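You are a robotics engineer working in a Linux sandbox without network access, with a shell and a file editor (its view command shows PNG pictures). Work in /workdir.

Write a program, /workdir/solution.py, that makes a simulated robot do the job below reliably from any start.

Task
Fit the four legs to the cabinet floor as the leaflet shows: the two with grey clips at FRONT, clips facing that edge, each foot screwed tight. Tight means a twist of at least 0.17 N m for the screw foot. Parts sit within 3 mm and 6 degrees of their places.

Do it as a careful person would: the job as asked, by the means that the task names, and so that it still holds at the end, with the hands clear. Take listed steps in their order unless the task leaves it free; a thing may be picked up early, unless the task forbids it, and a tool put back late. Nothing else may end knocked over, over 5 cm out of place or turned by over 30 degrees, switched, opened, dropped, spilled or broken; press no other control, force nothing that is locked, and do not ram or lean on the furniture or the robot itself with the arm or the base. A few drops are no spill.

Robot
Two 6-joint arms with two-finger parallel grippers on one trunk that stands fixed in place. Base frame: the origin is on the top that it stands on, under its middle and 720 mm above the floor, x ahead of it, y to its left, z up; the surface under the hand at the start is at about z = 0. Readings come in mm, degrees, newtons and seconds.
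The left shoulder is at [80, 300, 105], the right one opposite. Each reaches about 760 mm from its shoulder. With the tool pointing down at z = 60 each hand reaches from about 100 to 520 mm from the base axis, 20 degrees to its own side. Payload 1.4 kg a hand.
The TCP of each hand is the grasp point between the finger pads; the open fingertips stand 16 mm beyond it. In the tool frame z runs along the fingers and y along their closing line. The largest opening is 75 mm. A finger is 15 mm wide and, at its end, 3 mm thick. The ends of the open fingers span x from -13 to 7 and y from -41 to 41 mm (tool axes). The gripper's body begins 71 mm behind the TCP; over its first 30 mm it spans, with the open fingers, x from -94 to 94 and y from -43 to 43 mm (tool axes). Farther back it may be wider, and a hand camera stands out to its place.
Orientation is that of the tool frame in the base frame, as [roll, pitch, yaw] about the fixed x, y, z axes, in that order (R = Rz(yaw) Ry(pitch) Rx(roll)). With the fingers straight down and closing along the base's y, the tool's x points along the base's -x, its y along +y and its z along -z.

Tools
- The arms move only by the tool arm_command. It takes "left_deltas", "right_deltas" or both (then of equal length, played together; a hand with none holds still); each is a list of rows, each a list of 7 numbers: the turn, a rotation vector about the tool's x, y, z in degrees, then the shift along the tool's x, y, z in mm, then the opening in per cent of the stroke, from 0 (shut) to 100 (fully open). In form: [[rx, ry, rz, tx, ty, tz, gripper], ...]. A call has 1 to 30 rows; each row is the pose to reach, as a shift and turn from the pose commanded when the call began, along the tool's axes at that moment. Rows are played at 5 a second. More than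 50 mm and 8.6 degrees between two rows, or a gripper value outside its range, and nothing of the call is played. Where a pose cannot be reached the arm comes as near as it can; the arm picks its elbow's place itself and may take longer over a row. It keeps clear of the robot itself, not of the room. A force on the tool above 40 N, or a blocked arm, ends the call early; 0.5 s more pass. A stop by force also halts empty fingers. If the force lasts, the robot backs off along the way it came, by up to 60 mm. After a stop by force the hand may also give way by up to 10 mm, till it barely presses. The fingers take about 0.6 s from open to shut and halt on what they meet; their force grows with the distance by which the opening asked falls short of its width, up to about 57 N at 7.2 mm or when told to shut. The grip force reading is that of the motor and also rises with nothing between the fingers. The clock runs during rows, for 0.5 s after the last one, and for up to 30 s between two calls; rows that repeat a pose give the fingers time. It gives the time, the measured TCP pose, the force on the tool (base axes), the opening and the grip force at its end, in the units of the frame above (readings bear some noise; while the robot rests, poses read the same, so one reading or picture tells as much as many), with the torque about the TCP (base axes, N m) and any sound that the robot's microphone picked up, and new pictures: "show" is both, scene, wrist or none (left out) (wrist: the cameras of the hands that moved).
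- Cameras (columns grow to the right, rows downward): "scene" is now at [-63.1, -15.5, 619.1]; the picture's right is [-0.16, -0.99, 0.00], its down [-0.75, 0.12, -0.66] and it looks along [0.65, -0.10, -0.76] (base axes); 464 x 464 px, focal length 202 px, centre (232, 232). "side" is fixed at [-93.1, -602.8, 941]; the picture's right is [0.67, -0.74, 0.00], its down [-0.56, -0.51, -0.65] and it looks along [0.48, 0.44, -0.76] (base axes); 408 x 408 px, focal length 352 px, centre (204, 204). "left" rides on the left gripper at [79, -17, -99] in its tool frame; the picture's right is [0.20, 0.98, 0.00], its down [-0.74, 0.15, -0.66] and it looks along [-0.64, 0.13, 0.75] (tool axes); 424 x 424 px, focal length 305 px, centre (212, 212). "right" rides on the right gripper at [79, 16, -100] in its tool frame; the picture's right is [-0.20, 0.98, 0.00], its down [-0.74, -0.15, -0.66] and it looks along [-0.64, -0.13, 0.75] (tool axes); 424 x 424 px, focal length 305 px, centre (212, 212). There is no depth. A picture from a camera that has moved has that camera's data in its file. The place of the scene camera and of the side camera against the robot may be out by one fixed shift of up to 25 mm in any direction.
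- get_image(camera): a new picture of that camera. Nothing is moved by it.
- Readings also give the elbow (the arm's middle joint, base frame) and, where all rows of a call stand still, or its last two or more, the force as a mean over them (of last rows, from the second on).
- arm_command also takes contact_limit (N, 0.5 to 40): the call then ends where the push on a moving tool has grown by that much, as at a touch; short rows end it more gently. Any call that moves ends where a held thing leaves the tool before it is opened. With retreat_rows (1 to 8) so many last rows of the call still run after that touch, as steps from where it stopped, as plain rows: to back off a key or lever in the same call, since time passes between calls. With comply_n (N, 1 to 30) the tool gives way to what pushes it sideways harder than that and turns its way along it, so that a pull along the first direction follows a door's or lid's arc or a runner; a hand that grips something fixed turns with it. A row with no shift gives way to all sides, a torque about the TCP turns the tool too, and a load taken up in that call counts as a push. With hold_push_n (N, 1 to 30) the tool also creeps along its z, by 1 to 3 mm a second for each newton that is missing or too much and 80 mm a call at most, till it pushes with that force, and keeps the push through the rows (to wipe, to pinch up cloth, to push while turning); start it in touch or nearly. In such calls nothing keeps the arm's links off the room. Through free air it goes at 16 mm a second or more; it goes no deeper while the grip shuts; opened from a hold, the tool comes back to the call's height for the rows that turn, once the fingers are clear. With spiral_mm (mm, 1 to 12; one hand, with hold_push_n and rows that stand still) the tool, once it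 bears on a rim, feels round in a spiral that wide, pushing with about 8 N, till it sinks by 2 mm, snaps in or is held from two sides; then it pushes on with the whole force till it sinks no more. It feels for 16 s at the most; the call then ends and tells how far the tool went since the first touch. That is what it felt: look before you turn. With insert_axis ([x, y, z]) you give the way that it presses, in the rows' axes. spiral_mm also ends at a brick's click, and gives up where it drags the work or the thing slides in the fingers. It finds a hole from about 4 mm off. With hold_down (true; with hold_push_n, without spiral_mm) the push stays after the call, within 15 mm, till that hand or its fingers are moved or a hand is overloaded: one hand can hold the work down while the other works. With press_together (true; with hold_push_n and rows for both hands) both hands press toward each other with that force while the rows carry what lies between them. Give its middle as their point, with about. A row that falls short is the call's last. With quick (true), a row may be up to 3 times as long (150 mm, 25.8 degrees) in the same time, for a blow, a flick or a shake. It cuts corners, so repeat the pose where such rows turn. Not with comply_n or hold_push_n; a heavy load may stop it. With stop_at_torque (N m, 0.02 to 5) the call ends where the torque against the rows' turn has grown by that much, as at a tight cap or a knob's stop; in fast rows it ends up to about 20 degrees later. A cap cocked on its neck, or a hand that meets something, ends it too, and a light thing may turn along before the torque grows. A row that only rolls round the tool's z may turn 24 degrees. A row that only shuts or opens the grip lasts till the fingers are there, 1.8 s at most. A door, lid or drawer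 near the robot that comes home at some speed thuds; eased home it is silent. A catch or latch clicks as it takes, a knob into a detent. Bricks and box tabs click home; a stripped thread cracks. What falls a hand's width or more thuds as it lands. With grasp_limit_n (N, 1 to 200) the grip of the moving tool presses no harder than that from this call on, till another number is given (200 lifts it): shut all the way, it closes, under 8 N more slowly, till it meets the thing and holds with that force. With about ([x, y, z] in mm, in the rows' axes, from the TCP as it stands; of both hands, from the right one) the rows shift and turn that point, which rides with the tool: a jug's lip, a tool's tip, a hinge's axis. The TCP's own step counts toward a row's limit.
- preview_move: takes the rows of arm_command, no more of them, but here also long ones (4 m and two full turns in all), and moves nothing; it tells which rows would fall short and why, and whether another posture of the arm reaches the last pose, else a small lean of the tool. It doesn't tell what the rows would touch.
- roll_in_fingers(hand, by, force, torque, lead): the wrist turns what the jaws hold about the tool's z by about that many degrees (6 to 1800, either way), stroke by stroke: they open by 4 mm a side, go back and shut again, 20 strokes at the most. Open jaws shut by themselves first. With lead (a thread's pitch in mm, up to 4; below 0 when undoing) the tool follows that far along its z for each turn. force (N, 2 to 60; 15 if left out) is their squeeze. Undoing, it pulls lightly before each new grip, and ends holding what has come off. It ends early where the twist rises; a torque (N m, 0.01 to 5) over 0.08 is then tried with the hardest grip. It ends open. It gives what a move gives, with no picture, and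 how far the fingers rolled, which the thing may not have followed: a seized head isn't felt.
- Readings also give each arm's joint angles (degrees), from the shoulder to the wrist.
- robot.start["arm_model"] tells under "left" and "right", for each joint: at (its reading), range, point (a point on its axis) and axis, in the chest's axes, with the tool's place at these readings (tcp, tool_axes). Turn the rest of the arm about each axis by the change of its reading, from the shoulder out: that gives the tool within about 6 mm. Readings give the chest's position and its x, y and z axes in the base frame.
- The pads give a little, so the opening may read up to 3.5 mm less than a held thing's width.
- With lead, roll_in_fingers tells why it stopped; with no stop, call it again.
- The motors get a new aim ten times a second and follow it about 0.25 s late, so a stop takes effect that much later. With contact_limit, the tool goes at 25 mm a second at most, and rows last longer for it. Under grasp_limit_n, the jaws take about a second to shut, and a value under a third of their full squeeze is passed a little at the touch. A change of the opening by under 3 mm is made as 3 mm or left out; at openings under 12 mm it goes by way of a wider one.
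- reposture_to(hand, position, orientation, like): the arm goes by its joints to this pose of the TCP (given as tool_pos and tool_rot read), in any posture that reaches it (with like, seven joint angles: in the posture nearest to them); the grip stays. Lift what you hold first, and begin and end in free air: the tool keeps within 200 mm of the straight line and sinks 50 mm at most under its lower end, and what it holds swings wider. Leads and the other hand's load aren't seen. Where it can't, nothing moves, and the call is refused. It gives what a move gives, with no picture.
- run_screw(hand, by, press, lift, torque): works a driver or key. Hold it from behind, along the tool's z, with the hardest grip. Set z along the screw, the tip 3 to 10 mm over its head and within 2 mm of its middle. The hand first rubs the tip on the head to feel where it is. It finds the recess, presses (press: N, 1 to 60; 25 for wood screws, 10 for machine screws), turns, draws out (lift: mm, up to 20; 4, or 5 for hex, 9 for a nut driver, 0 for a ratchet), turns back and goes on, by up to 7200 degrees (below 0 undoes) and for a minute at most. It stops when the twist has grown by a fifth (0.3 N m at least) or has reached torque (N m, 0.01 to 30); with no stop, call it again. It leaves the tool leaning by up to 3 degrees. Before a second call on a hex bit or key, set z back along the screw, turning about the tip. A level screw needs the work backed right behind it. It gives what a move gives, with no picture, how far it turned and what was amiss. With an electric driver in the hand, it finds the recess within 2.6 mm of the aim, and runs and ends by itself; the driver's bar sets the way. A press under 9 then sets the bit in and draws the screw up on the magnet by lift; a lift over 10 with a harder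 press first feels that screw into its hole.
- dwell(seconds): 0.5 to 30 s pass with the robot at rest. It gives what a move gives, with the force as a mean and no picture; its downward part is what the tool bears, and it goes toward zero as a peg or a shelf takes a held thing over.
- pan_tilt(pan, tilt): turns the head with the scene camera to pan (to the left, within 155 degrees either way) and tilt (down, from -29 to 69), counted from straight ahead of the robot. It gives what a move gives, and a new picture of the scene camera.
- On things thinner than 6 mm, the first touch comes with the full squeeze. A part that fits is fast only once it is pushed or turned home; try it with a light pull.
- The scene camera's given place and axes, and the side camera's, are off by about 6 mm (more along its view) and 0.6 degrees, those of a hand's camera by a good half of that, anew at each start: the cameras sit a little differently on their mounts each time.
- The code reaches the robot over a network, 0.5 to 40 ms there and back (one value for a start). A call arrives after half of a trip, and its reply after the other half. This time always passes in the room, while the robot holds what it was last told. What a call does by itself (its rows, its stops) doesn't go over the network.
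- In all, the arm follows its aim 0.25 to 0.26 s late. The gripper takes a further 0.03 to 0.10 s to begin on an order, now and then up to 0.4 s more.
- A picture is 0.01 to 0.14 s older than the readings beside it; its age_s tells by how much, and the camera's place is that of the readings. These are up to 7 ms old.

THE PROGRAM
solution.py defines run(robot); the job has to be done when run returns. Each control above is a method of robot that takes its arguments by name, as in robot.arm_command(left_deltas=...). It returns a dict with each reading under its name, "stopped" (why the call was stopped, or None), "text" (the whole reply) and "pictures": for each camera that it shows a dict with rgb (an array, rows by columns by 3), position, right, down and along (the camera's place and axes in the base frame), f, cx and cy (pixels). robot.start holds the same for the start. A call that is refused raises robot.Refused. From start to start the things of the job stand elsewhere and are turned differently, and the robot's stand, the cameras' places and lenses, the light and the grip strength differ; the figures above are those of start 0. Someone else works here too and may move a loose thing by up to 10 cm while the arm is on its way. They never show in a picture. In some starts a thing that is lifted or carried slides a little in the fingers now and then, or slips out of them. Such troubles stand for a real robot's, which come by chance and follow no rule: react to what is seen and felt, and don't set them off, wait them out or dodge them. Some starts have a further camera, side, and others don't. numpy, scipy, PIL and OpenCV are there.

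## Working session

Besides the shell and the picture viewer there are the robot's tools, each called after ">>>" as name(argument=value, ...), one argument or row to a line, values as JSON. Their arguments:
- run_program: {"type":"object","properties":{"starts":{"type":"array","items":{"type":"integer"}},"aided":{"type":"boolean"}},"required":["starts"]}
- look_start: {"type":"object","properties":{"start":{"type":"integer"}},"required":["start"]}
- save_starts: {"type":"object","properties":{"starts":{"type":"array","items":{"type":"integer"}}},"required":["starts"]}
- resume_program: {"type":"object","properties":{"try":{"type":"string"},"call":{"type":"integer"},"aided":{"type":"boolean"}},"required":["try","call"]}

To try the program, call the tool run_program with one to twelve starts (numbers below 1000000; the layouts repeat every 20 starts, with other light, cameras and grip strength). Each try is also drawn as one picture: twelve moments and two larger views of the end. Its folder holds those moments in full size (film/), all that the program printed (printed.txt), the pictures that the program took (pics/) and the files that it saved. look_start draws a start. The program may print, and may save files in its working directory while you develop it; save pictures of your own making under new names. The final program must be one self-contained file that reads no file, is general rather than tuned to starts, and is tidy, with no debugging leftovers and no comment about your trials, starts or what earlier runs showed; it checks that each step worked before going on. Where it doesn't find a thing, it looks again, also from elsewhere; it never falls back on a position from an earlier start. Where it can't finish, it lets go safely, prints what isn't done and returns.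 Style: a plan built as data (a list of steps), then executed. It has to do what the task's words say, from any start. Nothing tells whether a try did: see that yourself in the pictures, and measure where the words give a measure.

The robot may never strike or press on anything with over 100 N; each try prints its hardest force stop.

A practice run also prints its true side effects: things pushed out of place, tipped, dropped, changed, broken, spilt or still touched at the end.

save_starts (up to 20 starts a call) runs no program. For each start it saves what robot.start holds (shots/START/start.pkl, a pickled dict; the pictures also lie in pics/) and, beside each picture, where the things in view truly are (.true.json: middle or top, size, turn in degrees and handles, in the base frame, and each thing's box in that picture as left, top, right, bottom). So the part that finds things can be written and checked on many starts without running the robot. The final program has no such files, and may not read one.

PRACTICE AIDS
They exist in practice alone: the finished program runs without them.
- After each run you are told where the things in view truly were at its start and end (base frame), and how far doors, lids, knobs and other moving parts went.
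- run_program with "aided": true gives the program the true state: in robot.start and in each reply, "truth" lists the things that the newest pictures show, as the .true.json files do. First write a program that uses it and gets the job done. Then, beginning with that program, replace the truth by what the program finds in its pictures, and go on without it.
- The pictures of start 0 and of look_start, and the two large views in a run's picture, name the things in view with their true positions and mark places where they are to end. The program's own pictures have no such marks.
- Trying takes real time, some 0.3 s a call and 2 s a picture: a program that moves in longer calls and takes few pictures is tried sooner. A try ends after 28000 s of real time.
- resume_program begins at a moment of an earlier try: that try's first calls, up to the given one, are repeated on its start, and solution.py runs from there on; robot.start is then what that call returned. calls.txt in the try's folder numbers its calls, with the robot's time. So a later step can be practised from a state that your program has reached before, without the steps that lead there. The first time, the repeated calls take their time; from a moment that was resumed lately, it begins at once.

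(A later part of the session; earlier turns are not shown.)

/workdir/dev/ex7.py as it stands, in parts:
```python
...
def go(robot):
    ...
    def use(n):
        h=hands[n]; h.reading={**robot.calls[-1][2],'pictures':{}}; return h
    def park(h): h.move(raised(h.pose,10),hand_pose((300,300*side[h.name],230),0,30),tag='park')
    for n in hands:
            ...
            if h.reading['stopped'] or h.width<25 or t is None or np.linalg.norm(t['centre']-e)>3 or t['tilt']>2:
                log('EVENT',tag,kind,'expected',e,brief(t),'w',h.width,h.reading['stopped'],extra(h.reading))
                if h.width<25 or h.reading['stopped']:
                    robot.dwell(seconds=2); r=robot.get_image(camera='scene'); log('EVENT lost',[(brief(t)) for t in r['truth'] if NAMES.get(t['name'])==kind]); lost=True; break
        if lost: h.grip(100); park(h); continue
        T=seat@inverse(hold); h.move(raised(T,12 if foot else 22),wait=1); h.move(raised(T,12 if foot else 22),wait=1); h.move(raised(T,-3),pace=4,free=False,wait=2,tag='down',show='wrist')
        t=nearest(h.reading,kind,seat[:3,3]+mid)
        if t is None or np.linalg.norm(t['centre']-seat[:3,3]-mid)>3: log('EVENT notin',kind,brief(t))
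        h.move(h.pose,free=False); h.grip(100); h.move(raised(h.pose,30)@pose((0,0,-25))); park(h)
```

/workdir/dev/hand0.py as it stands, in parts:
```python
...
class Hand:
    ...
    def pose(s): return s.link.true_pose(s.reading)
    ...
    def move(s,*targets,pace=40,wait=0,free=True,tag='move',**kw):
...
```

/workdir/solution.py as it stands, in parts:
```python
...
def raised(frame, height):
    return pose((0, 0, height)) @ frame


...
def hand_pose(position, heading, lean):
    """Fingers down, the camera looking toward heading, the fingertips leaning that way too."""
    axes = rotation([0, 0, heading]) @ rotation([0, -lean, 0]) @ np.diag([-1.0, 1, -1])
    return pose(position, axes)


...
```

>>> run_program(
  starts=[1,2,3,4,5,6,7,8,9,10],
  aided=true,
)

```text
start 1: the program crashed; ended at 29 s after 13 calls; force stops 0; side effects: none; picture: runs/009_start1/film.png
truly, at the start (base frame, mm): plinth clip leg middle [345.0, 58.0, 57.0], turned -90.0 degrees; plinth clip leg middle [265.0, -307.0, 57.0], turned -90.0 degrees; plain leg middle [425.0, 58.0, 57.0], turned -90.0 degrees; plain leg middle [385.0, -307.0, 57.0], turned -90.0 degrees; screw foot middle [420.0, 136.0, 33.0], turned -90.0 degrees; screw foot middle [400.0, -380.0, 33.0], turned -90.0 degrees; screw foot middle [389.0, 205.0, 33.0], turned -90.0 degrees; screw foot middle [260.0, -380.0, 33.0], turned -90.0 degrees; cabinet floor panel middle [325.0, -125.0, 32.0], turned -90.0 degrees; leg kit board middle [325.0, -90.0, 13.0], turned -90.0 degrees; leg leaflet middle [574.0, -504.0, 133.0], turned -90.0 degrees; vice jaw middle [414.0, 590.0, 93.0], slid to -2.0 (shut -2.0, open 55.0); vice handle middle [293.0, 590.0, 57.0], turned to 0.0 degrees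 (shut 0.0, open 4900.0); worktop end piece middle [720.0, 400.0, 194.0], turned 0.0 degrees
truly, at the end (base frame, mm): plinth clip leg middle [345.0, 58.0, 57.0], turned -90.0 degrees; plinth clip leg middle [265.0, -307.0, 57.0], turned -90.0 degrees; plain leg middle [425.0, 58.0, 57.0], turned -90.0 degrees; plain leg middle [385.0, -307.0, 57.0], turned -90.0 degrees; screw foot middle [420.0, 136.0, 33.0], turned -90.0 degrees; screw foot middle [400.0, -380.0, 33.0], turned -90.0 degrees; screw foot middle [389.0, 205.0, 33.0], turned -90.0 degrees; screw foot middle [260.0, -380.0, 33.0], turned -90.0 degrees; cabinet floor panel middle [325.0, -125.0, 32.0], turned -90.0 degrees; leg kit board middle [325.0, -90.0, 13.0], turned -90.0 degrees; vice handle middle [293.0, 590.0, 57.0], turned to 0.0 degrees (shut 0.0, open 4900.0); vice jaw middle [414.0, 590.0, 93.0], slid to -2.0 (shut -2.0, open 55.0); leg leaflet middle [574.0, -504.0, 133.0], turned -90.0 degrees; worktop end piece middle [720.0, 400.0, 194.0], turned 0.0 degrees; orange t-shirt middle [77.0, -647.0, 44.0], its own corners (two of the hem, then the upper outer ends) [[-17.0, -655.0, 3.0], [87.0, -629.0, 2.0], [-4.0, -776.0, 12.0], [8.0, -588.0, 1.0]], the middle of its top edge [187.0, -679.0, 5.0], 12% lying open
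truly, parts that move: vice jaw slides from -2 (shut) to 55 (open) mm: -2 at the start, -2 to -2 on the way, -2 at the end; vice handle turns from 0 (shut) to 4900 (open) degrees: 0 at the start, 0 to 0 on the way, 0 at the end
Traceback (most recent call last):
  File "solution.py", line 586, in run
    try: go(robot)
         ~~^^^^^^^
  File "solution.py", line 610, in go
    h.move(raised(p.pose@G,130 if foot else 85)); h.move(raised(p.pose@G,50),show='wrist',wait=1)
    ~~~~~~^^^^^^^^^^^^^^^^^^^^^^^^^^^^^^^^^^^^^^
  File "solution.py", line 547, in move
    if free: s.aim=read_pose(s.reading,s.name)
                   ~~~~~~~~~^^^^^^^^^^^^^^^^^^
  File "solution.py", line 453, in read_pose
    roll, pitch, yaw = reading[hand + "_tool_rot"]
                       ~~~~~~~^^^^^^^^^^^^^^^^^^^^
KeyError: 'left_tool_rot'

start 2: the program crashed; ended at 28 s after 13 calls; force stops 0; side effects: none; picture: runs/009_start2/film.png
truly, at the start (base frame, mm): plinth clip leg middle [345.0, 108.0, 57.0], turned -90.0 degrees; plinth clip leg middle [265.0, -257.0, 57.0], turned -90.0 degrees; plain leg middle [425.0, 108.0, 57.0], turned -90.0 degrees; plain leg middle [385.0, -257.0, 57.0], turned -90.0 degrees; screw foot middle [420.0, 186.0, 33.0], turned -90.0 degrees; screw foot middle [400.0, -330.0, 33.0], turned -90.0 degrees; screw foot middle [389.0, 255.0, 33.0], turned -90.0 degrees; screw foot middle [260.0, -330.0, 33.0], turned -90.0 degrees; leg leaflet middle [586.0, -453.0, 133.0], turned -89.0 degrees; cabinet floor panel middle [325.0, -75.0, 32.0], turned -90.0 degrees; leg kit board middle [325.0, -40.0, 13.0], turned -90.0 degrees; vice jaw middle [414.0, 640.0, 93.0], slid to -2.0 (shut -2.0, open 55.0); worktop end piece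 middle [720.0, 450.0, 194.0], turned 0.0 degrees; vice handle middle [293.0, 640.0, 57.0], turned to 0.0 degrees (shut 0.0, open 4900.0); orange t-shirt middle [77.0, -597.0, 44.0], its own corners (two of the hem, then the upper outer ends) [[-17.0, -605.0, 3.0], [87.0, -579.0, 2.0], [-4.0, -726.0, 12.0], [8.0, -538.0, 1.0]], the middle of its top edge [187.0, -629.0, 5.0], 12% lying open
truly, at the end (base frame, mm): plinth clip leg middle [345.0, 108.0, 57.0], turned -90.0 degrees; plinth clip leg middle [265.0, -257.0, 57.0], turned -90.0 degrees; plain leg middle [425.0, 108.0, 57.0], turned -90.0 degrees; plain leg middle [385.0, -257.0, 57.0], turned -90.0 degrees; screw foot middle [420.0, 186.0, 33.0], turned -90.0 degrees; screw foot middle [400.0, -330.0, 33.0], turned -90.0 degrees; screw foot middle [389.0, 255.0, 33.0], turned -90.0 degrees; screw foot middle [260.0, -330.0, 33.0], turned -90.0 degrees; cabinet floor panel middle [325.0, -75.0, 32.0], turned -90.0 degrees; leg kit board middle [325.0, -40.0, 13.0], turned -90.0 degrees; leg leaflet middle [586.0, -453.0, 133.0], turned -89.0 degrees; vice handle middle [293.0, 640.0, 57.0], turned to 0.0 degrees (shut 0.0, open 4900.0); vice jaw middle [414.0, 640.0, 93.0], slid to -2.0 (shut -2.0, open 55.0); orange t-shirt middle [77.0, -597.0, 44.0], its own corners (two of the hem, then the upper outer ends) [[-17.0, -605.0, 3.0], [87.0, -579.0, 2.0], [-4.0, -726.0, 12.0], [8.0, -538.0, 1.0]], the middle of its top edge [187.0, -629.0, 5.0], 12% lying open; worktop end piece middle [720.0, 450.0, 194.0], turned 0.0 degrees
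truly, parts that move: vice jaw slides from -2 (shut) to 55 (open) mm: -2 at the start, -2 to -2 on the way, -2 at the end; vice handle turns from 0 (shut) to 4900 (open) degrees: 0 at the start, 0 to 0 on the way, 0 at the end
Traceback (most recent call last):
  File "solution.py", line 586, in run
    try: go(robot)
         ~~^^^^^^^
  File "solution.py", line 610, in go
    h.move(raised(p.pose@G,130 if foot else 85)); h.move(raised(p.pose@G,50),show='wrist',wait=1)
    ~~~~~~^^^^^^^^^^^^^^^^^^^^^^^^^^^^^^^^^^^^^^
  File "solution.py", line 547, in move
    if free: s.aim=read_pose(s.reading,s.name)
                   ~~~~~~~~~^^^^^^^^^^^^^^^^^^
  File "solution.py", line 453, in read_pose
    roll, pitch, yaw = reading[hand + "_tool_rot"]
                       ~~~~~~~^^^^^^^^^^^^^^^^^^^^
KeyError: 'left_tool_rot'

start 3: the program crashed; ended at 28 s after 13 calls; force stops 0; side effects: none; picture: runs/009_start3/film.png
truly, at the start (base frame, mm): plinth clip leg middle [345.0, 108.0, 57.0], turned -90.0 degrees; plinth clip leg middle [265.0, -257.0, 57.0], turned -90.0 degrees; plain leg middle [425.0, 108.0, 57.0], turned -90.0 degrees; plain leg middle [385.0, -257.0, 57.0], turned -90.0 degrees; screw foot middle [420.0, 186.0, 33.0], turned -90.0 degrees; screw foot middle [400.0, -330.0, 33.0], turned -90.0 degrees; screw foot middle [389.0, 255.0, 33.0], turned -90.0 degrees; screw foot middle [260.0, -330.0, 33.0], turned -90.0 degrees; leg leaflet middle [599.0, -436.0, 133.0], turned -93.0 degrees; cabinet floor panel middle [325.0, -75.0, 32.0], turned -90.0 degrees; leg kit board middle [325.0, -40.0, 13.0], turned -90.0 degrees; vice jaw middle [414.0, 640.0, 93.0], slid to -2.0 (shut -2.0, open 55.0); worktop end piece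 middle [720.0, 450.0, 194.0], turned 0.0 degrees; orange t-shirt middle [77.0, -597.0, 44.0], its own corners (two of the hem, then the upper outer ends) [[-17.0, -605.0, 3.0], [87.0, -579.0, 2.0], [-4.0, -726.0, 12.0], [8.0, -538.0, 1.0]], the middle of its top edge [187.0, -629.0, 5.0], 12% lying open
truly, at the end (base frame, mm): plinth clip leg middle [345.0, 108.0, 57.0], turned -90.0 degrees; plinth clip leg middle [265.0, -257.0, 57.0], turned -90.0 degrees; plain leg middle [425.0, 108.0, 57.0], turned -90.0 degrees; plain leg middle [385.0, -257.0, 57.0], turned -90.0 degrees; screw foot middle [420.0, 186.0, 33.0], turned -90.0 degrees; screw foot middle [400.0, -330.0, 33.0], turned -90.0 degrees; screw foot middle [389.0, 255.0, 33.0], turned -90.0 degrees; screw foot middle [260.0, -330.0, 33.0], turned -90.0 degrees; cabinet floor panel middle [325.0, -75.0, 32.0], turned -90.0 degrees; leg kit board middle [325.0, -40.0, 13.0], turned -90.0 degrees; leg leaflet middle [599.0, -436.0, 133.0], turned -93.0 degrees; vice jaw middle [414.0, 640.0, 93.0], slid to -2.0 (shut -2.0, open 55.0); orange t-shirt middle [77.0, -597.0, 44.0], its own corners (two of the hem, then the upper outer ends) [[-17.0, -605.0, 3.0], [87.0, -579.0, 2.0], [-4.0, -726.0, 12.0], [8.0, -538.0, 1.0]], the middle of its top edge [187.0, -629.0, 5.0], 12% lying open; worktop end piece middle [720.0, 450.0, 194.0], turned 0.0 degrees
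truly, parts that move: vice jaw slides from -2 (shut) to 55 (open) mm: -2 at the start, -2 to -2 on the way, -2 at the end; vice handle turns from 0 (shut) to 4900 (open) degrees: 0 at the start, 0 to 0 on the way, 0 at the end
Traceback (most recent call last):
  File "solution.py", line 586, in run
    try: go(robot)
         ~~^^^^^^^
  File "solution.py", line 610, in go
    h.move(raised(p.pose@G,130 if foot else 85)); h.move(raised(p.pose@G,50),show='wrist',wait=1)
    ~~~~~~^^^^^^^^^^^^^^^^^^^^^^^^^^^^^^^^^^^^^^
  File "solution.py", line 547, in move
    if free: s.aim=read_pose(s.reading,s.name)
                   ~~~~~~~~~^^^^^^^^^^^^^^^^^^
  File "solution.py", line 453, in read_pose
    roll, pitch, yaw = reading[hand + "_tool_rot"]
                       ~~~~~~~^^^^^^^^^^^^^^^^^^^^
KeyError: 'left_tool_rot'

start 4: the program crashed; ended at 28 s after 13 calls; force stops 0; side effects: none; picture: runs/009_start4/film.png
truly, at the start (base frame, mm): plinth clip leg middle [345.0, 108.0, 57.0], turned -90.0 degrees; plinth clip leg middle [265.0, -257.0, 57.0], turned -90.0 degrees; plain leg middle [425.0, 108.0, 57.0], turned -90.0 degrees; plain leg middle [385.0, -257.0, 57.0], turned -90.0 degrees; screw foot middle [420.0, 186.0, 33.0], turned -90.0 degrees; screw foot middle [400.0, -330.0, 33.0], turned -90.0 degrees; screw foot middle [389.0, 255.0, 33.0], turned -90.0 degrees; screw foot middle [260.0, -330.0, 33.0], turned -90.0 degrees; leg leaflet middle [587.0, -455.0, 133.0], turned -93.0 degrees; cabinet floor panel middle [325.0, -75.0, 32.0], turned -90.0 degrees; leg kit board middle [325.0, -40.0, 13.0], turned -90.0 degrees; vice jaw middle [414.0, 640.0, 93.0], slid to -2.0 (shut -2.0, open 55.0); worktop end piece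 middle [720.0, 450.0, 194.0], turned 0.0 degrees; vice handle middle [293.0, 640.0, 57.0], turned to 0.0 degrees (shut 0.0, open 4900.0); orange t-shirt middle [77.0, -597.0, 44.0], its own corners (two of the hem, then the upper outer ends) [[-17.0, -605.0, 3.0], [87.0, -579.0, 2.0], [-4.0, -726.0, 12.0], [8.0, -538.0, 1.0]], the middle of its top edge [187.0, -629.0, 5.0], 12% lying open
truly, at the end (base frame, mm): plinth clip leg middle [345.0, 108.0, 57.0], turned -90.0 degrees; plinth clip leg middle [265.0, -257.0, 57.0], turned -90.0 degrees; plain leg middle [425.0, 108.0, 57.0], turned -90.0 degrees; plain leg middle [385.0, -257.0, 57.0], turned -90.0 degrees; screw foot middle [420.0, 186.0, 33.0], turned -90.0 degrees; screw foot middle [400.0, -330.0, 33.0], turned -90.0 degrees; screw foot middle [389.0, 255.0, 33.0], turned -90.0 degrees; screw foot middle [260.0, -330.0, 33.0], turned -90.0 degrees; cabinet floor panel middle [325.0, -75.0, 32.0], turned -90.0 degrees; leg kit board middle [325.0, -40.0, 13.0], turned -90.0 degrees; leg leaflet middle [587.0, -455.0, 133.0], turned -93.0 degrees; vice handle middle [293.0, 640.0, 57.0], turned to 0.0 degrees (shut 0.0, open 4900.0); vice jaw middle [414.0, 640.0, 93.0], slid to -2.0 (shut -2.0, open 55.0); orange t-shirt middle [77.0, -597.0, 44.0], its own corners (two of the hem, then the upper outer ends) [[-17.0, -605.0, 3.0], [87.0, -579.0, 2.0], [-4.0, -726.0, 12.0], [8.0, -538.0, 1.0]], the middle of its top edge [187.0, -629.0, 5.0], 12% lying open; worktop end piece middle [720.0, 450.0, 194.0], turned 0.0 degrees
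truly, parts that move: vice jaw slides from -2 (shut) to 55 (open) mm: -2 at the start, -2 to -2 on the way, -2 at the end; vice handle turns from 0 (shut) to 4900 (open) degrees: 0 at the start, 0 to 0 on the way, 0 at the end
Traceback (most recent call last):
  File "solution.py", line 586, in run
    try: go(robot)
         ~~^^^^^^^
  File "solution.py", line 610, in go
    h.move(raised(p.pose@G,130 if foot else 85)); h.move(raised(p.pose@G,50),show='wrist',wait=1)
    ~~~~~~^^^^^^^^^^^^^^^^^^^^^^^^^^^^^^^^^^^^^^
  File "solution.py", line 547, in move
    if free: s.aim=read_pose(s.reading,s.name)
                   ~~~~~~~~~^^^^^^^^^^^^^^^^^^
  File "solution.py", line 453, in read_pose
    roll, pitch, yaw = reading[hand + "_tool_rot"]
                       ~~~~~~~^^^^^^^^^^^^^^^^^^^^
KeyError: 'left_tool_rot'

start 5: the program crashed; ended at 28 s after 13 calls; force stops 0; side effects: none; picture: runs/009_start5/film.png
truly, at the start (base frame, mm): plinth clip leg middle [345.0, 108.0, 57.0], turned -90.0 degrees; plinth clip leg middle [265.0, -257.0, 57.0], turned -90.0 degrees; plain leg middle [425.0, 108.0, 57.0], turned -90.0 degrees; plain leg middle [385.0, -257.0, 57.0], turned -90.0 degrees; screw foot middle [420.0, 186.0, 33.0], turned -90.0 degrees; screw foot middle [400.0, -330.0, 33.0], turned -90.0 degrees; screw foot middle [389.0, 255.0, 33.0], turned -90.0 degrees; screw foot middle [260.0, -330.0, 33.0], turned -90.0 degrees; leg leaflet middle [597.0, -438.0, 133.0], turned -93.0 degrees; cabinet floor panel middle [325.0, -75.0, 32.0], turned -90.0 degrees; leg kit board middle [325.0, -40.0, 13.0], turned -90.0 degrees; vice jaw middle [414.0, 640.0, 93.0], slid to -2.0 (shut -2.0, open 55.0); worktop end piece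 middle [720.0, 450.0, 194.0], turned 0.0 degrees; vice handle middle [293.0, 640.0, 57.0], turned to 0.0 degrees (shut 0.0, open 4900.0); orange t-shirt middle [77.0, -597.0, 44.0], its own corners (two of the hem, then the upper outer ends) [[-17.0, -605.0, 3.0], [87.0, -579.0, 2.0], [-4.0, -726.0, 12.0], [8.0, -538.0, 1.0]], the middle of its top edge [187.0, -629.0, 5.0], 12% lying open
truly, at the end (base frame, mm): plinth clip leg middle [345.0, 108.0, 57.0], turned -90.0 degrees; plinth clip leg middle [265.0, -257.0, 57.0], turned -90.0 degrees; plain leg middle [425.0, 108.0, 57.0], turned -90.0 degrees; plain leg middle [385.0, -257.0, 57.0], turned -90.0 degrees; screw foot middle [420.0, 186.0, 33.0], turned -90.0 degrees; screw foot middle [400.0, -330.0, 33.0], turned -90.0 degrees; screw foot middle [389.0, 255.0, 33.0], turned -90.0 degrees; screw foot middle [260.0, -330.0, 33.0], turned -90.0 degrees; cabinet floor panel middle [325.0, -75.0, 32.0], turned -90.0 degrees; leg kit board middle [325.0, -40.0, 13.0], turned -90.0 degrees; leg leaflet middle [597.0, -438.0, 133.0], turned -93.0 degrees; vice handle middle [293.0, 640.0, 57.0], turned to 0.0 degrees (shut 0.0, open 4900.0); vice jaw middle [414.0, 640.0, 93.0], slid to -2.0 (shut -2.0, open 55.0); orange t-shirt middle [77.0, -597.0, 44.0], its own corners (two of the hem, then the upper outer ends) [[-17.0, -605.0, 3.0], [87.0, -579.0, 2.0], [-4.0, -726.0, 12.0], [8.0, -538.0, 1.0]], the middle of its top edge [187.0, -629.0, 5.0], 12% lying open; worktop end piece middle [720.0, 450.0, 194.0], turned 0.0 degrees
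truly, parts that move: vice jaw slides from -2 (shut) to 55 (open) mm: -2 at the start, -2 to -2 on the way, -2 at the end; vice handle turns from 0 (shut) to 4900 (open) degrees: 0 at the start, 0 to 0 on the way, 0 at the end
Traceback (most recent call last):
  File "solution.py", line 586, in run
    try: go(robot)
         ~~^^^^^^^
  File "solution.py", line 610, in go
    h.move(raised(p.pose@G,130 if foot else 85)); h.move(raised(p.pose@G,50),show='wrist',wait=1)
    ~~~~~~^^^^^^^^^^^^^^^^^^^^^^^^^^^^^^^^^^^^^^
  File "solution.py", line 547, in move
    if free: s.aim=read_pose(s.reading,s.name)
                   ~~~~~~~~~^^^^^^^^^^^^^^^^^^
  File "solution.py", line 453, in read_pose
    roll, pitch, yaw = reading[hand + "_tool_rot"]
                       ~~~~~~~^^^^^^^^^^^^^^^^^^^^
KeyError: 'left_tool_rot'

start 6: the program crashed; ended at 28 s after 13 calls; force stops 0; side effects: none; picture: runs/009_start6/film.png
truly, at the start (base frame, mm): plinth clip leg middle [345.0, 108.0, 57.0], turned -90.0 degrees; plinth clip leg middle [265.0, -257.0, 57.0], turned -90.0 degrees; plain leg middle [425.0, 108.0, 57.0], turned -90.0 degrees; plain leg middle [385.0, -257.0, 57.0], turned -90.0 degrees; screw foot middle [420.0, 186.0, 33.0], turned -90.0 degrees; screw foot middle [400.0, -330.0, 33.0], turned -90.0 degrees; screw foot middle [389.0, 255.0, 33.0], turned -90.0 degrees; screw foot middle [260.0, -330.0, 33.0], turned -90.0 degrees; leg leaflet middle [594.0, -456.0, 133.0], turned -92.0 degrees; cabinet floor panel middle [325.0, -75.0, 32.0], turned -90.0 degrees; leg kit board middle [325.0, -40.0, 13.0], turned -90.0 degrees; vice jaw middle [414.0, 640.0, 93.0], slid to -2.0 (shut -2.0, open 55.0); worktop end piece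 middle [720.0, 450.0, 194.0], turned 0.0 degrees; vice handle middle [293.0, 640.0, 57.0], turned to 0.0 degrees (shut 0.0, open 4900.0); orange t-shirt middle [77.0, -597.0, 44.0], its own corners (two of the hem, then the upper outer ends) [[-17.0, -605.0, 3.0], [87.0, -579.0, 2.0], [-4.0, -726.0, 12.0], [8.0, -538.0, 1.0]], the middle of its top edge [187.0, -629.0, 5.0], 12% lying open
truly, at the end (base frame, mm): plinth clip leg middle [345.0, 108.0, 57.0], turned -90.0 degrees; plinth clip leg middle [265.0, -257.0, 57.0], turned -90.0 degrees; plain leg middle [425.0, 108.0, 57.0], turned -90.0 degrees; plain leg middle [385.0, -257.0, 57.0], turned -90.0 degrees; screw foot middle [420.0, 186.0, 33.0], turned -90.0 degrees; screw foot middle [400.0, -330.0, 33.0], turned -90.0 degrees; screw foot middle [389.0, 255.0, 33.0], turned -90.0 degrees; screw foot middle [260.0, -330.0, 33.0], turned -90.0 degrees; cabinet floor panel middle [325.0, -75.0, 32.0], turned -90.0 degrees; leg kit board middle [325.0, -40.0, 13.0], turned -90.0 degrees; leg leaflet middle [594.0, -456.0, 133.0], turned -92.0 degrees; vice handle middle [293.0, 640.0, 57.0], turned to 0.0 degrees (shut 0.0, open 4900.0); vice jaw middle [414.0, 640.0, 93.0], slid to -2.0 (shut -2.0, open 55.0); orange t-shirt middle [77.0, -597.0, 44.0], its own corners (two of the hem, then the upper outer ends) [[-17.0, -605.0, 3.0], [87.0, -579.0, 2.0], [-4.0, -726.0, 12.0], [8.0, -538.0, 1.0]], the middle of its top edge [187.0, -629.0, 5.0], 12% lying open; worktop end piece middle [720.0, 450.0, 194.0], turned 0.0 degrees
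truly, parts that move: vice jaw slides from -2 (shut) to 55 (open) mm: -2 at the start, -2 to -2 on the way, -2 at the end; vice handle turns from 0 (shut) to 4900 (open) degrees: 0 at the start, 0 to 0 on the way, 0 at the end
Traceback (most recent call last):
  File "solution.py", line 586, in run
    try: go(robot)
         ~~^^^^^^^
  File "solution.py", line 610, in go
    h.move(raised(p.pose@G,130 if foot else 85)); h.move(raised(p.pose@G,50),show='wrist',wait=1)
    ~~~~~~^^^^^^^^^^^^^^^^^^^^^^^^^^^^^^^^^^^^^^
  File "solution.py", line 547, in move
    if free: s.aim=read_pose(s.reading,s.name)
                   ~~~~~~~~~^^^^^^^^^^^^^^^^^^
  File "solution.py", line 453, in read_pose
    roll, pitch, yaw = reading[hand + "_tool_rot"]
                       ~~~~~~~^^^^^^^^^^^^^^^^^^^^
KeyError: 'left_tool_rot'

start 7: the program crashed; ended at 29 s after 13 calls; force stops 0; side effects: none; picture: runs/009_start7/film.png
truly, at the start (base frame, mm): plinth clip leg middle [345.0, 108.0, 57.0], turned -90.0 degrees; plinth clip leg middle [265.0, -257.0, 57.0], turned -90.0 degrees; plain leg middle [425.0, 108.0, 57.0], turned -90.0 degrees; plain leg middle [385.0, -257.0, 57.0], turned -90.0 degrees; screw foot middle [420.0, 186.0, 33.0], turned -90.0 degrees; screw foot middle [400.0, -330.0, 33.0], turned -90.0 degrees; screw foot middle [389.0, 255.0, 33.0], turned -90.0 degrees; screw foot middle [260.0, -330.0, 33.0], turned -90.0 degrees; leg leaflet middle [596.0, -444.0, 133.0], turned -90.0 degrees; cabinet floor panel middle [325.0, -75.0, 32.0], turned -90.0 degrees; leg kit board middle [325.0, -40.0, 13.0], turned -90.0 degrees; vice jaw middle [414.0, 640.0, 93.0], slid to -2.0 (shut -2.0, open 55.0); worktop end piece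 middle [720.0, 450.0, 194.0], turned 0.0 degrees; vice handle middle [293.0, 640.0, 57.0], turned to 0.0 degrees (shut 0.0, open 4900.0); orange t-shirt middle [77.0, -597.0, 44.0], its own corners (two of the hem, then the upper outer ends) [[-17.0, -605.0, 3.0], [87.0, -579.0, 2.0], [-4.0, -726.0, 12.0], [8.0, -538.0, 1.0]], the middle of its top edge [187.0, -629.0, 5.0], 12% lying open
truly, at the end (base frame, mm): plinth clip leg middle [345.0, 108.0, 57.0], turned -90.0 degrees; plinth clip leg middle [265.0, -257.0, 57.0], turned -90.0 degrees; plain leg middle [425.0, 108.0, 57.0], turned -90.0 degrees; plain leg middle [385.0, -257.0, 57.0], turned -90.0 degrees; screw foot middle [420.0, 186.0, 33.0], turned -90.0 degrees; screw foot middle [400.0, -330.0, 33.0], turned -90.0 degrees; screw foot middle [389.0, 255.0, 33.0], turned -90.0 degrees; screw foot middle [260.0, -330.0, 33.0], turned -90.0 degrees; cabinet floor panel middle [325.0, -75.0, 32.0], turned -90.0 degrees; leg kit board middle [325.0, -40.0, 13.0], turned -90.0 degrees; leg leaflet middle [596.0, -444.0, 133.0], turned -90.0 degrees; vice handle middle [293.0, 640.0, 57.0], turned to 0.0 degrees (shut 0.0, open 4900.0); vice jaw middle [414.0, 640.0, 93.0], slid to -2.0 (shut -2.0, open 55.0); orange t-shirt middle [77.0, -597.0, 44.0], its own corners (two of the hem, then the upper outer ends) [[-17.0, -605.0, 3.0], [87.0, -579.0, 2.0], [-4.0, -726.0, 12.0], [8.0, -538.0, 1.0]], the middle of its top edge [187.0, -629.0, 5.0], 12% lying open; worktop end piece middle [720.0, 450.0, 194.0], turned 0.0 degrees
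truly, parts that move: vice jaw slides from -2 (shut) to 55 (open) mm: -2 at the start, -2 to -2 on the way, -2 at the end; vice handle turns from 0 (shut) to 4900 (open) degrees: 0 at the start, 0 to 0 on the way, 0 at the end
Traceback (most recent call last):
  File "solution.py", line 586, in run
    try: go(robot)
         ~~^^^^^^^
  File "solution.py", line 610, in go
    h.move(raised(p.pose@G,130 if foot else 85)); h.move(raised(p.pose@G,50),show='wrist',wait=1)
    ~~~~~~^^^^^^^^^^^^^^^^^^^^^^^^^^^^^^^^^^^^^^
  File "solution.py", line 547, in move
    if free: s.aim=read_pose(s.reading,s.name)
                   ~~~~~~~~~^^^^^^^^^^^^^^^^^^
  File "solution.py", line 453, in read_pose
    roll, pitch, yaw = reading[hand + "_tool_rot"]
                       ~~~~~~~^^^^^^^^^^^^^^^^^^^^
KeyError: 'left_tool_rot'

start 8: the program crashed; ended at 29 s after 13 calls; force stops 0; side effects: none; picture: runs/009_start8/film.png
truly, at the start (base frame, mm): plinth clip leg middle [345.0, 108.0, 57.0], turned -90.0 degrees; plinth clip leg middle [265.0, -257.0, 57.0], turned -90.0 degrees; plain leg middle [425.0, 108.0, 57.0], turned -90.0 degrees; plain leg middle [385.0, -257.0, 57.0], turned -90.0 degrees; screw foot middle [420.0, 186.0, 33.0], turned -90.0 degrees; screw foot middle [400.0, -330.0, 33.0], turned -90.0 degrees; screw foot middle [389.0, 255.0, 33.0], turned -90.0 degrees; screw foot middle [260.0, -330.0, 33.0], turned -90.0 degrees; leg leaflet middle [597.0, -451.0, 133.0], turned -87.0 degrees; cabinet floor panel middle [325.0, -75.0, 32.0], turned -90.0 degrees; leg kit board middle [325.0, -40.0, 13.0], turned -90.0 degrees; vice jaw middle [414.0, 640.0, 93.0], slid to -2.0 (shut -2.0, open 55.0); worktop end piece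 middle [720.0, 450.0, 194.0], turned 0.0 degrees; vice handle middle [293.0, 640.0, 57.0], turned to 0.0 degrees (shut 0.0, open 4900.0); orange t-shirt middle [77.0, -597.0, 44.0], its own corners (two of the hem, then the upper outer ends) [[-17.0, -605.0, 3.0], [87.0, -579.0, 2.0], [-4.0, -726.0, 12.0], [8.0, -538.0, 1.0]], the middle of its top edge [187.0, -629.0, 5.0], 12% lying open
truly, at the end (base frame, mm): plinth clip leg middle [345.0, 108.0, 57.0], turned -90.0 degrees; plinth clip leg middle [265.0, -257.0, 57.0], turned -90.0 degrees; plain leg middle [425.0, 108.0, 57.0], turned -90.0 degrees; plain leg middle [385.0, -257.0, 57.0], turned -90.0 degrees; screw foot middle [420.0, 186.0, 33.0], turned -90.0 degrees; screw foot middle [400.0, -330.0, 33.0], turned -90.0 degrees; screw foot middle [389.0, 255.0, 33.0], turned -90.0 degrees; screw foot middle [260.0, -330.0, 33.0], turned -90.0 degrees; cabinet floor panel middle [325.0, -75.0, 32.0], turned -90.0 degrees; leg kit board middle [325.0, -40.0, 13.0], turned -90.0 degrees; leg leaflet middle [597.0, -451.0, 133.0], turned -87.0 degrees; vice handle middle [293.0, 640.0, 57.0], turned to 0.0 degrees (shut 0.0, open 4900.0); vice jaw middle [414.0, 640.0, 93.0], slid to -2.0 (shut -2.0, open 55.0); orange t-shirt middle [77.0, -597.0, 44.0], its own corners (two of the hem, then the upper outer ends) [[-17.0, -605.0, 3.0], [87.0, -579.0, 2.0], [-4.0, -726.0, 12.0], [8.0, -538.0, 1.0]], the middle of its top edge [187.0, -629.0, 5.0], 12% lying open; worktop end piece middle [720.0, 450.0, 194.0], turned 0.0 degrees
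truly, parts that move: vice jaw slides from -2 (shut) to 55 (open) mm: -2 at the start, -2 to -2 on the way, -2 at the end; vice handle turns from 0 (shut) to 4900 (open) degrees: 0 at the start, 0 to 0 on the way, 0 at the end
Traceback (most recent call last):
  File "solution.py", line 586, in run
    try: go(robot)
         ~~^^^^^^^
  File "solution.py", line 610, in go
    h.move(raised(p.pose@G,130 if foot else 85)); h.move(raised(p.pose@G,50),show='wrist',wait=1)
    ~~~~~~^^^^^^^^^^^^^^^^^^^^^^^^^^^^^^^^^^^^^^
  File "solution.py", line 547, in move
    if free: s.aim=read_pose(s.reading,s.name)
                   ~~~~~~~~~^^^^^^^^^^^^^^^^^^
  File "solution.py", line 453, in read_pose
    roll, pitch, yaw = reading[hand + "_tool_rot"]
                       ~~~~~~~^^^^^^^^^^^^^^^^^^^^
KeyError: 'left_tool_rot'

start 9: the program crashed; ended at 28 s after 13 calls; force stops 0; side effects: none; picture: runs/009_start9/film.png
truly, at the start (base frame, mm): plinth clip leg middle [345.0, 108.0, 57.0], turned -90.0 degrees; plinth clip leg middle [265.0, -257.0, 57.0], turned -90.0 degrees; plain leg middle [425.0, 108.0, 57.0], turned -90.0 degrees; plain leg middle [385.0, -257.0, 57.0], turned -90.0 degrees; screw foot middle [420.0, 186.0, 33.0], turned -90.0 degrees; screw foot middle [400.0, -330.0, 33.0], turned -90.0 degrees; screw foot middle [389.0, 255.0, 33.0], turned -90.0 degrees; screw foot middle [260.0, -330.0, 33.0], turned -90.0 degrees; leg leaflet middle [593.0, -454.0, 133.0], turned -89.0 degrees; cabinet floor panel middle [325.0, -75.0, 32.0], turned -90.0 degrees; leg kit board middle [325.0, -40.0, 13.0], turned -90.0 degrees; vice jaw middle [414.0, 640.0, 93.0], slid to -2.0 (shut -2.0, open 55.0); worktop end piece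 middle [720.0, 450.0, 194.0], turned 0.0 degrees; vice handle middle [293.0, 640.0, 57.0], turned to 0.0 degrees (shut 0.0, open 4900.0); orange t-shirt middle [77.0, -597.0, 44.0], its own corners (two of the hem, then the upper outer ends) [[-17.0, -605.0, 3.0], [87.0, -579.0, 2.0], [-4.0, -726.0, 12.0], [8.0, -538.0, 1.0]], the middle of its top edge [187.0, -629.0, 5.0], 12% lying open
truly, at the end (base frame, mm): plinth clip leg middle [345.0, 108.0, 57.0], turned -90.0 degrees; plinth clip leg middle [265.0, -257.0, 57.0], turned -90.0 degrees; plain leg middle [425.0, 108.0, 57.0], turned -90.0 degrees; plain leg middle [385.0, -257.0, 57.0], turned -90.0 degrees; screw foot middle [420.0, 186.0, 33.0], turned -90.0 degrees; screw foot middle [400.0, -330.0, 33.0], turned -90.0 degrees; screw foot middle [389.0, 255.0, 33.0], turned -90.0 degrees; screw foot middle [260.0, -330.0, 33.0], turned -90.0 degrees; cabinet floor panel middle [325.0, -75.0, 32.0], turned -90.0 degrees; leg kit board middle [325.0, -40.0, 13.0], turned -90.0 degrees; leg leaflet middle [593.0, -454.0, 133.0], turned -89.0 degrees; vice handle middle [293.0, 640.0, 57.0], turned to 0.0 degrees (shut 0.0, open 4900.0); vice jaw middle [414.0, 640.0, 93.0], slid to -2.0 (shut -2.0, open 55.0); orange t-shirt middle [77.0, -597.0, 44.0], its own corners (two of the hem, then the upper outer ends) [[-17.0, -605.0, 3.0], [87.0, -579.0, 2.0], [-4.0, -726.0, 12.0], [8.0, -538.0, 1.0]], the middle of its top edge [187.0, -629.0, 5.0], 12% lying open; worktop end piece middle [720.0, 450.0, 194.0], turned 0.0 degrees
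truly, parts that move: vice jaw slides from -2 (shut) to 55 (open) mm: -2 at the start, -2 to -2 on the way, -2 at the end; vice handle turns from 0 (shut) to 4900 (open) degrees: 0 at the start, 0 to 0 on the way, 0 at the end
Traceback (most recent call last):
  File "solution.py", line 586, in run
    try: go(robot)
         ~~^^^^^^^
  File "solution.py", line 610, in go
    h.move(raised(p.pose@G,130 if foot else 85)); h.move(raised(p.pose@G,50),show='wrist',wait=1)
    ~~~~~~^^^^^^^^^^^^^^^^^^^^^^^^^^^^^^^^^^^^^^
  File "solution.py", line 547, in move
    if free: s.aim=read_pose(s.reading,s.name)
                   ~~~~~~~~~^^^^^^^^^^^^^^^^^^
  File "solution.py", line 453, in read_pose
    roll, pitch, yaw = reading[hand + "_tool_rot"]
                       ~~~~~~~^^^^^^^^^^^^^^^^^^^^
KeyError: 'left_tool_rot'

start 10: the program crashed; ended at 29 s after 13 calls; force stops 0; side effects: none; picture: runs/009_start10/film.png
truly, at the start (base frame, mm): plinth clip leg middle [345.0, 108.0, 57.0], turned -90.0 degrees; plinth clip leg middle [265.0, -257.0, 57.0], turned -90.0 degrees; plain leg middle [425.0, 108.0, 57.0], turned -90.0 degrees; plain leg middle [385.0, -257.0, 57.0], turned -90.0 degrees; screw foot middle [420.0, 186.0, 33.0], turned -90.0 degrees; screw foot middle [400.0, -330.0, 33.0], turned -90.0 degrees; screw foot middle [389.0, 255.0, 33.0], turned -90.0 degrees; screw foot middle [260.0, -330.0, 33.0], turned -90.0 degrees; leg leaflet middle [592.0, -452.0, 133.0], turned -95.0 degrees; cabinet floor panel middle [325.0, -75.0, 32.0], turned -90.0 degrees; leg kit board middle [325.0, -40.0, 13.0], turned -90.0 degrees; vice jaw middle [414.0, 640.0, 93.0], slid to -2.0 (shut -2.0, open 55.0); worktop end piece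 middle [720.0, 450.0, 194.0], turned 0.0 degrees; vice handle middle [293.0, 640.0, 57.0], turned to 0.0 degrees (shut 0.0, open 4900.0); orange t-shirt middle [77.0, -597.0, 44.0], its own corners (two of the hem, then the upper outer ends) [[-17.0, -605.0, 3.0], [87.0, -579.0, 2.0], [-4.0, -726.0, 12.0], [8.0, -538.0, 1.0]], the middle of its top edge [187.0, -629.0, 5.0], 12% lying open
truly, at the end (base frame, mm): plinth clip leg middle [345.0, 108.0, 57.0], turned -90.0 degrees; plinth clip leg middle [265.0, -257.0, 57.0], turned -90.0 degrees; plain leg middle [425.0, 108.0, 57.0], turned -90.0 degrees; plain leg middle [385.0, -257.0, 57.0], turned -90.0 degrees; screw foot middle [420.0, 186.0, 33.0], turned -90.0 degrees; screw foot middle [400.0, -330.0, 33.0], turned -90.0 degrees; screw foot middle [389.0, 255.0, 33.0], turned -90.0 degrees; screw foot middle [260.0, -330.0, 33.0], turned -90.0 degrees; cabinet floor panel middle [325.0, -75.0, 32.0], turned -90.0 degrees; leg kit board middle [325.0, -40.0, 13.0], turned -90.0 degrees; leg leaflet middle [592.0, -452.0, 133.0], turned -95.0 degrees; vice handle middle [293.0, 640.0, 57.0], turned to 0.0 degrees (shut 0.0, open 4900.0); vice jaw middle [414.0, 640.0, 93.0], slid to -2.0 (shut -2.0, open 55.0); orange t-shirt middle [77.0, -597.0, 44.0], its own corners (two of the hem, then the upper outer ends) [[-17.0, -605.0, 3.0], [87.0, -579.0, 2.0], [-4.0, -726.0, 12.0], [8.0, -538.0, 1.0]], the middle of its top edge [187.0, -629.0, 5.0], 12% lying open; worktop end piece middle [720.0, 450.0, 194.0], turned 0.0 degrees
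truly, parts that move: vice jaw slides from -2 (shut) to 55 (open) mm: -2 at the start, -2 to -2 on the way, -2 at the end; vice handle turns from 0 (shut) to 4900 (open) degrees: 0 at the start, 0 to 0 on the way, 0 at the end
Traceback (most recent call last):
  File "solution.py", line 586, in run
    try: go(robot)
         ~~^^^^^^^
  File "solution.py", line 610, in go
    h.move(raised(p.pose@G,130 if foot else 85)); h.move(raised(p.pose@G,50),show='wrist',wait=1)
    ~~~~~~^^^^^^^^^^^^^^^^^^^^^^^^^^^^^^^^^^^^^^
  File "solution.py", line 547, in move
    if free: s.aim=read_pose(s.reading,s.name)
                   ~~~~~~~~~^^^^^^^^^^^^^^^^^^
  File "solution.py", line 453, in read_pose
    roll, pitch, yaw = reading[hand + "_tool_rot"]
                       ~~~~~~~^^^^^^^^^^^^^^^^^^^^
KeyError: 'left_tool_rot'
```

```bash
cd /workdir && sed -i "s/h.reading={\*\*robot.calls\[-1\]\[2\],'pictures':{}}/h.reading={**[c[2] for c in robot.calls if 'left_tool_rot' in c[2]][-1],'pictures':{}}/" dev/ex7.py && cat src/[a-c]_*.py dev/hand0.py dev/ex7.py > solution.py
```

```text
(no output)
```

>>> run_program(
  starts=[1],
  aided=true,
)

```text
start 1: the program ran to its end; ended at 165 s after 121 calls; force stops 1, the hardest at 59 N; side effects: none; picture: runs/010_start1/film.png
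truly, at the start (base frame, mm): plinth clip leg middle [345.0, 58.0, 57.0], turned -90.0 degrees; plinth clip leg middle [265.0, -307.0, 57.0], turned -90.0 degrees; plain leg middle [425.0, 58.0, 57.0], turned -90.0 degrees; plain leg middle [385.0, -307.0, 57.0], turned -90.0 degrees; screw foot middle [420.0, 136.0, 33.0], turned -90.0 degrees; screw foot middle [400.0, -380.0, 33.0], turned -90.0 degrees; screw foot middle [389.0, 205.0, 33.0], turned -90.0 degrees; screw foot middle [260.0, -380.0, 33.0], turned -90.0 degrees; cabinet floor panel middle [325.0, -125.0, 32.0], turned -90.0 degrees; leg kit board middle [325.0, -90.0, 13.0], turned -90.0 degrees; leg leaflet middle [574.0, -504.0, 133.0], turned -90.0 degrees; vice jaw middle [414.0, 590.0, 93.0], slid to -2.0 (shut -2.0, open 55.0); vice handle middle [293.0, 590.0, 57.0], turned to 0.0 degrees (shut 0.0, open 4900.0); worktop end piece middle [720.0, 400.0, 194.0], turned 0.0 degrees
truly, at the end (base frame, mm): plinth clip leg middle [246.0, -35.0, 78.0], turned -90.0 degrees; plinth clip leg middle [246.0, -215.0, 78.0], turned -90.0 degrees; plain leg middle [401.0, -36.0, 78.0], turned -90.0 degrees; plain leg middle [401.0, -215.0, 78.0], turned -90.0 degrees; screw foot middle [401.0, -36.0, 136.0], turned -87.0 degrees; screw foot middle [455.0, -383.0, 33.0], turned -113.0 degrees; screw foot middle [251.0, -35.0, 136.0], turned -90.0 degrees; screw foot middle [251.0, -215.0, 136.0], turned -89.0 degrees; cabinet floor panel middle [325.0, -125.0, 32.0], turned -90.0 degrees; leg kit board middle [325.0, -90.0, 13.0], turned -90.0 degrees; vice handle middle [293.0, 590.0, 57.0], turned to 0.0 degrees (shut 0.0, open 4900.0); vice jaw middle [414.0, 590.0, 93.0], slid to -2.0 (shut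 -2.0, open 55.0); leg leaflet middle [574.0, -504.0, 133.0], turned -90.0 degrees; worktop end piece middle [720.0, 400.0, 194.0], turned 0.0 degrees; orange t-shirt middle [77.0, -647.0, 44.0], its own corners (two of the hem, then the upper outer ends) [[-17.0, -655.0, 3.0], [87.0, -629.0, 2.0], [-4.0, -776.0, 12.0], [8.0, -588.0, 1.0]], the middle of its top edge [187.0, -679.0, 5.0], 12% lying open
truly, parts that move: vice jaw slides from -2 (shut) to 55 (open) mm: -2 at the start, -2 to -2 on the way, -2 at the end; vice handle turns from 0 (shut) to 4900 (open) degrees: 0 at the start, 0 to 0 on the way, 0 at the end
```

```bash
cd /workdir; grep -E "EVENT|out of reach|stopped" runs/010_start1/log.txt | cut -c1-300
```

```text
out of reach -99.0 [45.27 53.5  14.13 95.32 97.74 20.2 ]
55 park t 79.7 at [388.47 -30.52 163.99] err [  1.58   9.55 -19.4 ] [  88.47 -330.52  -66.01] F [0.7, -1.7, 0.9] [-0.01, 0.02, 0.01] w 75.1 0.0  left hand out of reach, approached as far as the arm can: row 1 (row 1: joint 4 at its end (1 is at the shoulder); short by 5.0 mm and 0.0 degrees)
out of reach -2.949719316682476 [45.92 46.22 21.04 90.95 99.65 19.74]
out of reach -99.0 [45.83 49.   12.75 95.6  99.36 19.38]
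out of reach -99.0 [ -0.39 158.   -38.   128.    89.41  -4.8 ]
83 park t 115.0 at [335.61  23.78  97.35] err [-15.41  28.02 -23.13] [  35.61 -276.22 -132.65] F [-1.9, -1.0, 2.2] [0.03, -0.13, -0.07] w 74.8 0.5 stopped in row 8 (left hand): the force on the tool passed its limit at 59 N (the readings are from after the stop); the commanded pose is now the measur
89 lift t 123.2 at [ 397.45 -381.37  167.47] err [ 0.03  0.22 -0.06] [-0.79 -0.61  0.3 ] F [0.3, 0.3, 0.0] [-0.02, -0.02, 0.02] w 0.0 31.6 stopped in row 5 (right hand): the held thing left the tool; the commanded pose is now the measured one stops so far: 1, the hardest at 59 N | stopped in row 5 (
EVENT lift foot expected [ 399.17 -380.61  156.79] ([455.0, -383.0, 33.0], -113.0, 180) w 0.0 stopped in row 5 (right hand): the held thing left the tool; the commanded pose is now the measured one stops so far: 1, the hardest at 59 N | stopped in row 5 (right hand): the held thing left the tool; th
EVENT lost [([401.0, -35.0, 136.0], -87.0, 0), ([455.0, -383.0, 33.0], -113.0, 180), ([389.0, 205.0, 33.0], -90.0, 0), ([260.0, -380.0, 33.0], -90.0, 0)]
```

```bash
cd /workdir && python - <<'E'
s=open('dev/ex7.py').read()
s=s.replace("h.move(raised(h.pose,10),hand_pose((300,300*side[h.name],230),0,30),tag='park')","h.move(hand_pose((*(h.pose[:2,3]+[-15,10*side[h.name]]),200),-25*side[h.name],35),hand_pose((300,300*side[h.name],230),0,30),tag='park')")
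s=s.replace("h.move(raised(h.pose,30)@pose((0,0,-25))); park(h)","h.move(raised(h.pose,8)@pose((0,0,-30))); park(h)")
open('dev/ex7.py','w').write(s)
E
cat src/[a-c]_*.py dev/hand0.py dev/ex7.py > solution.py
```

```text
(no output)
```

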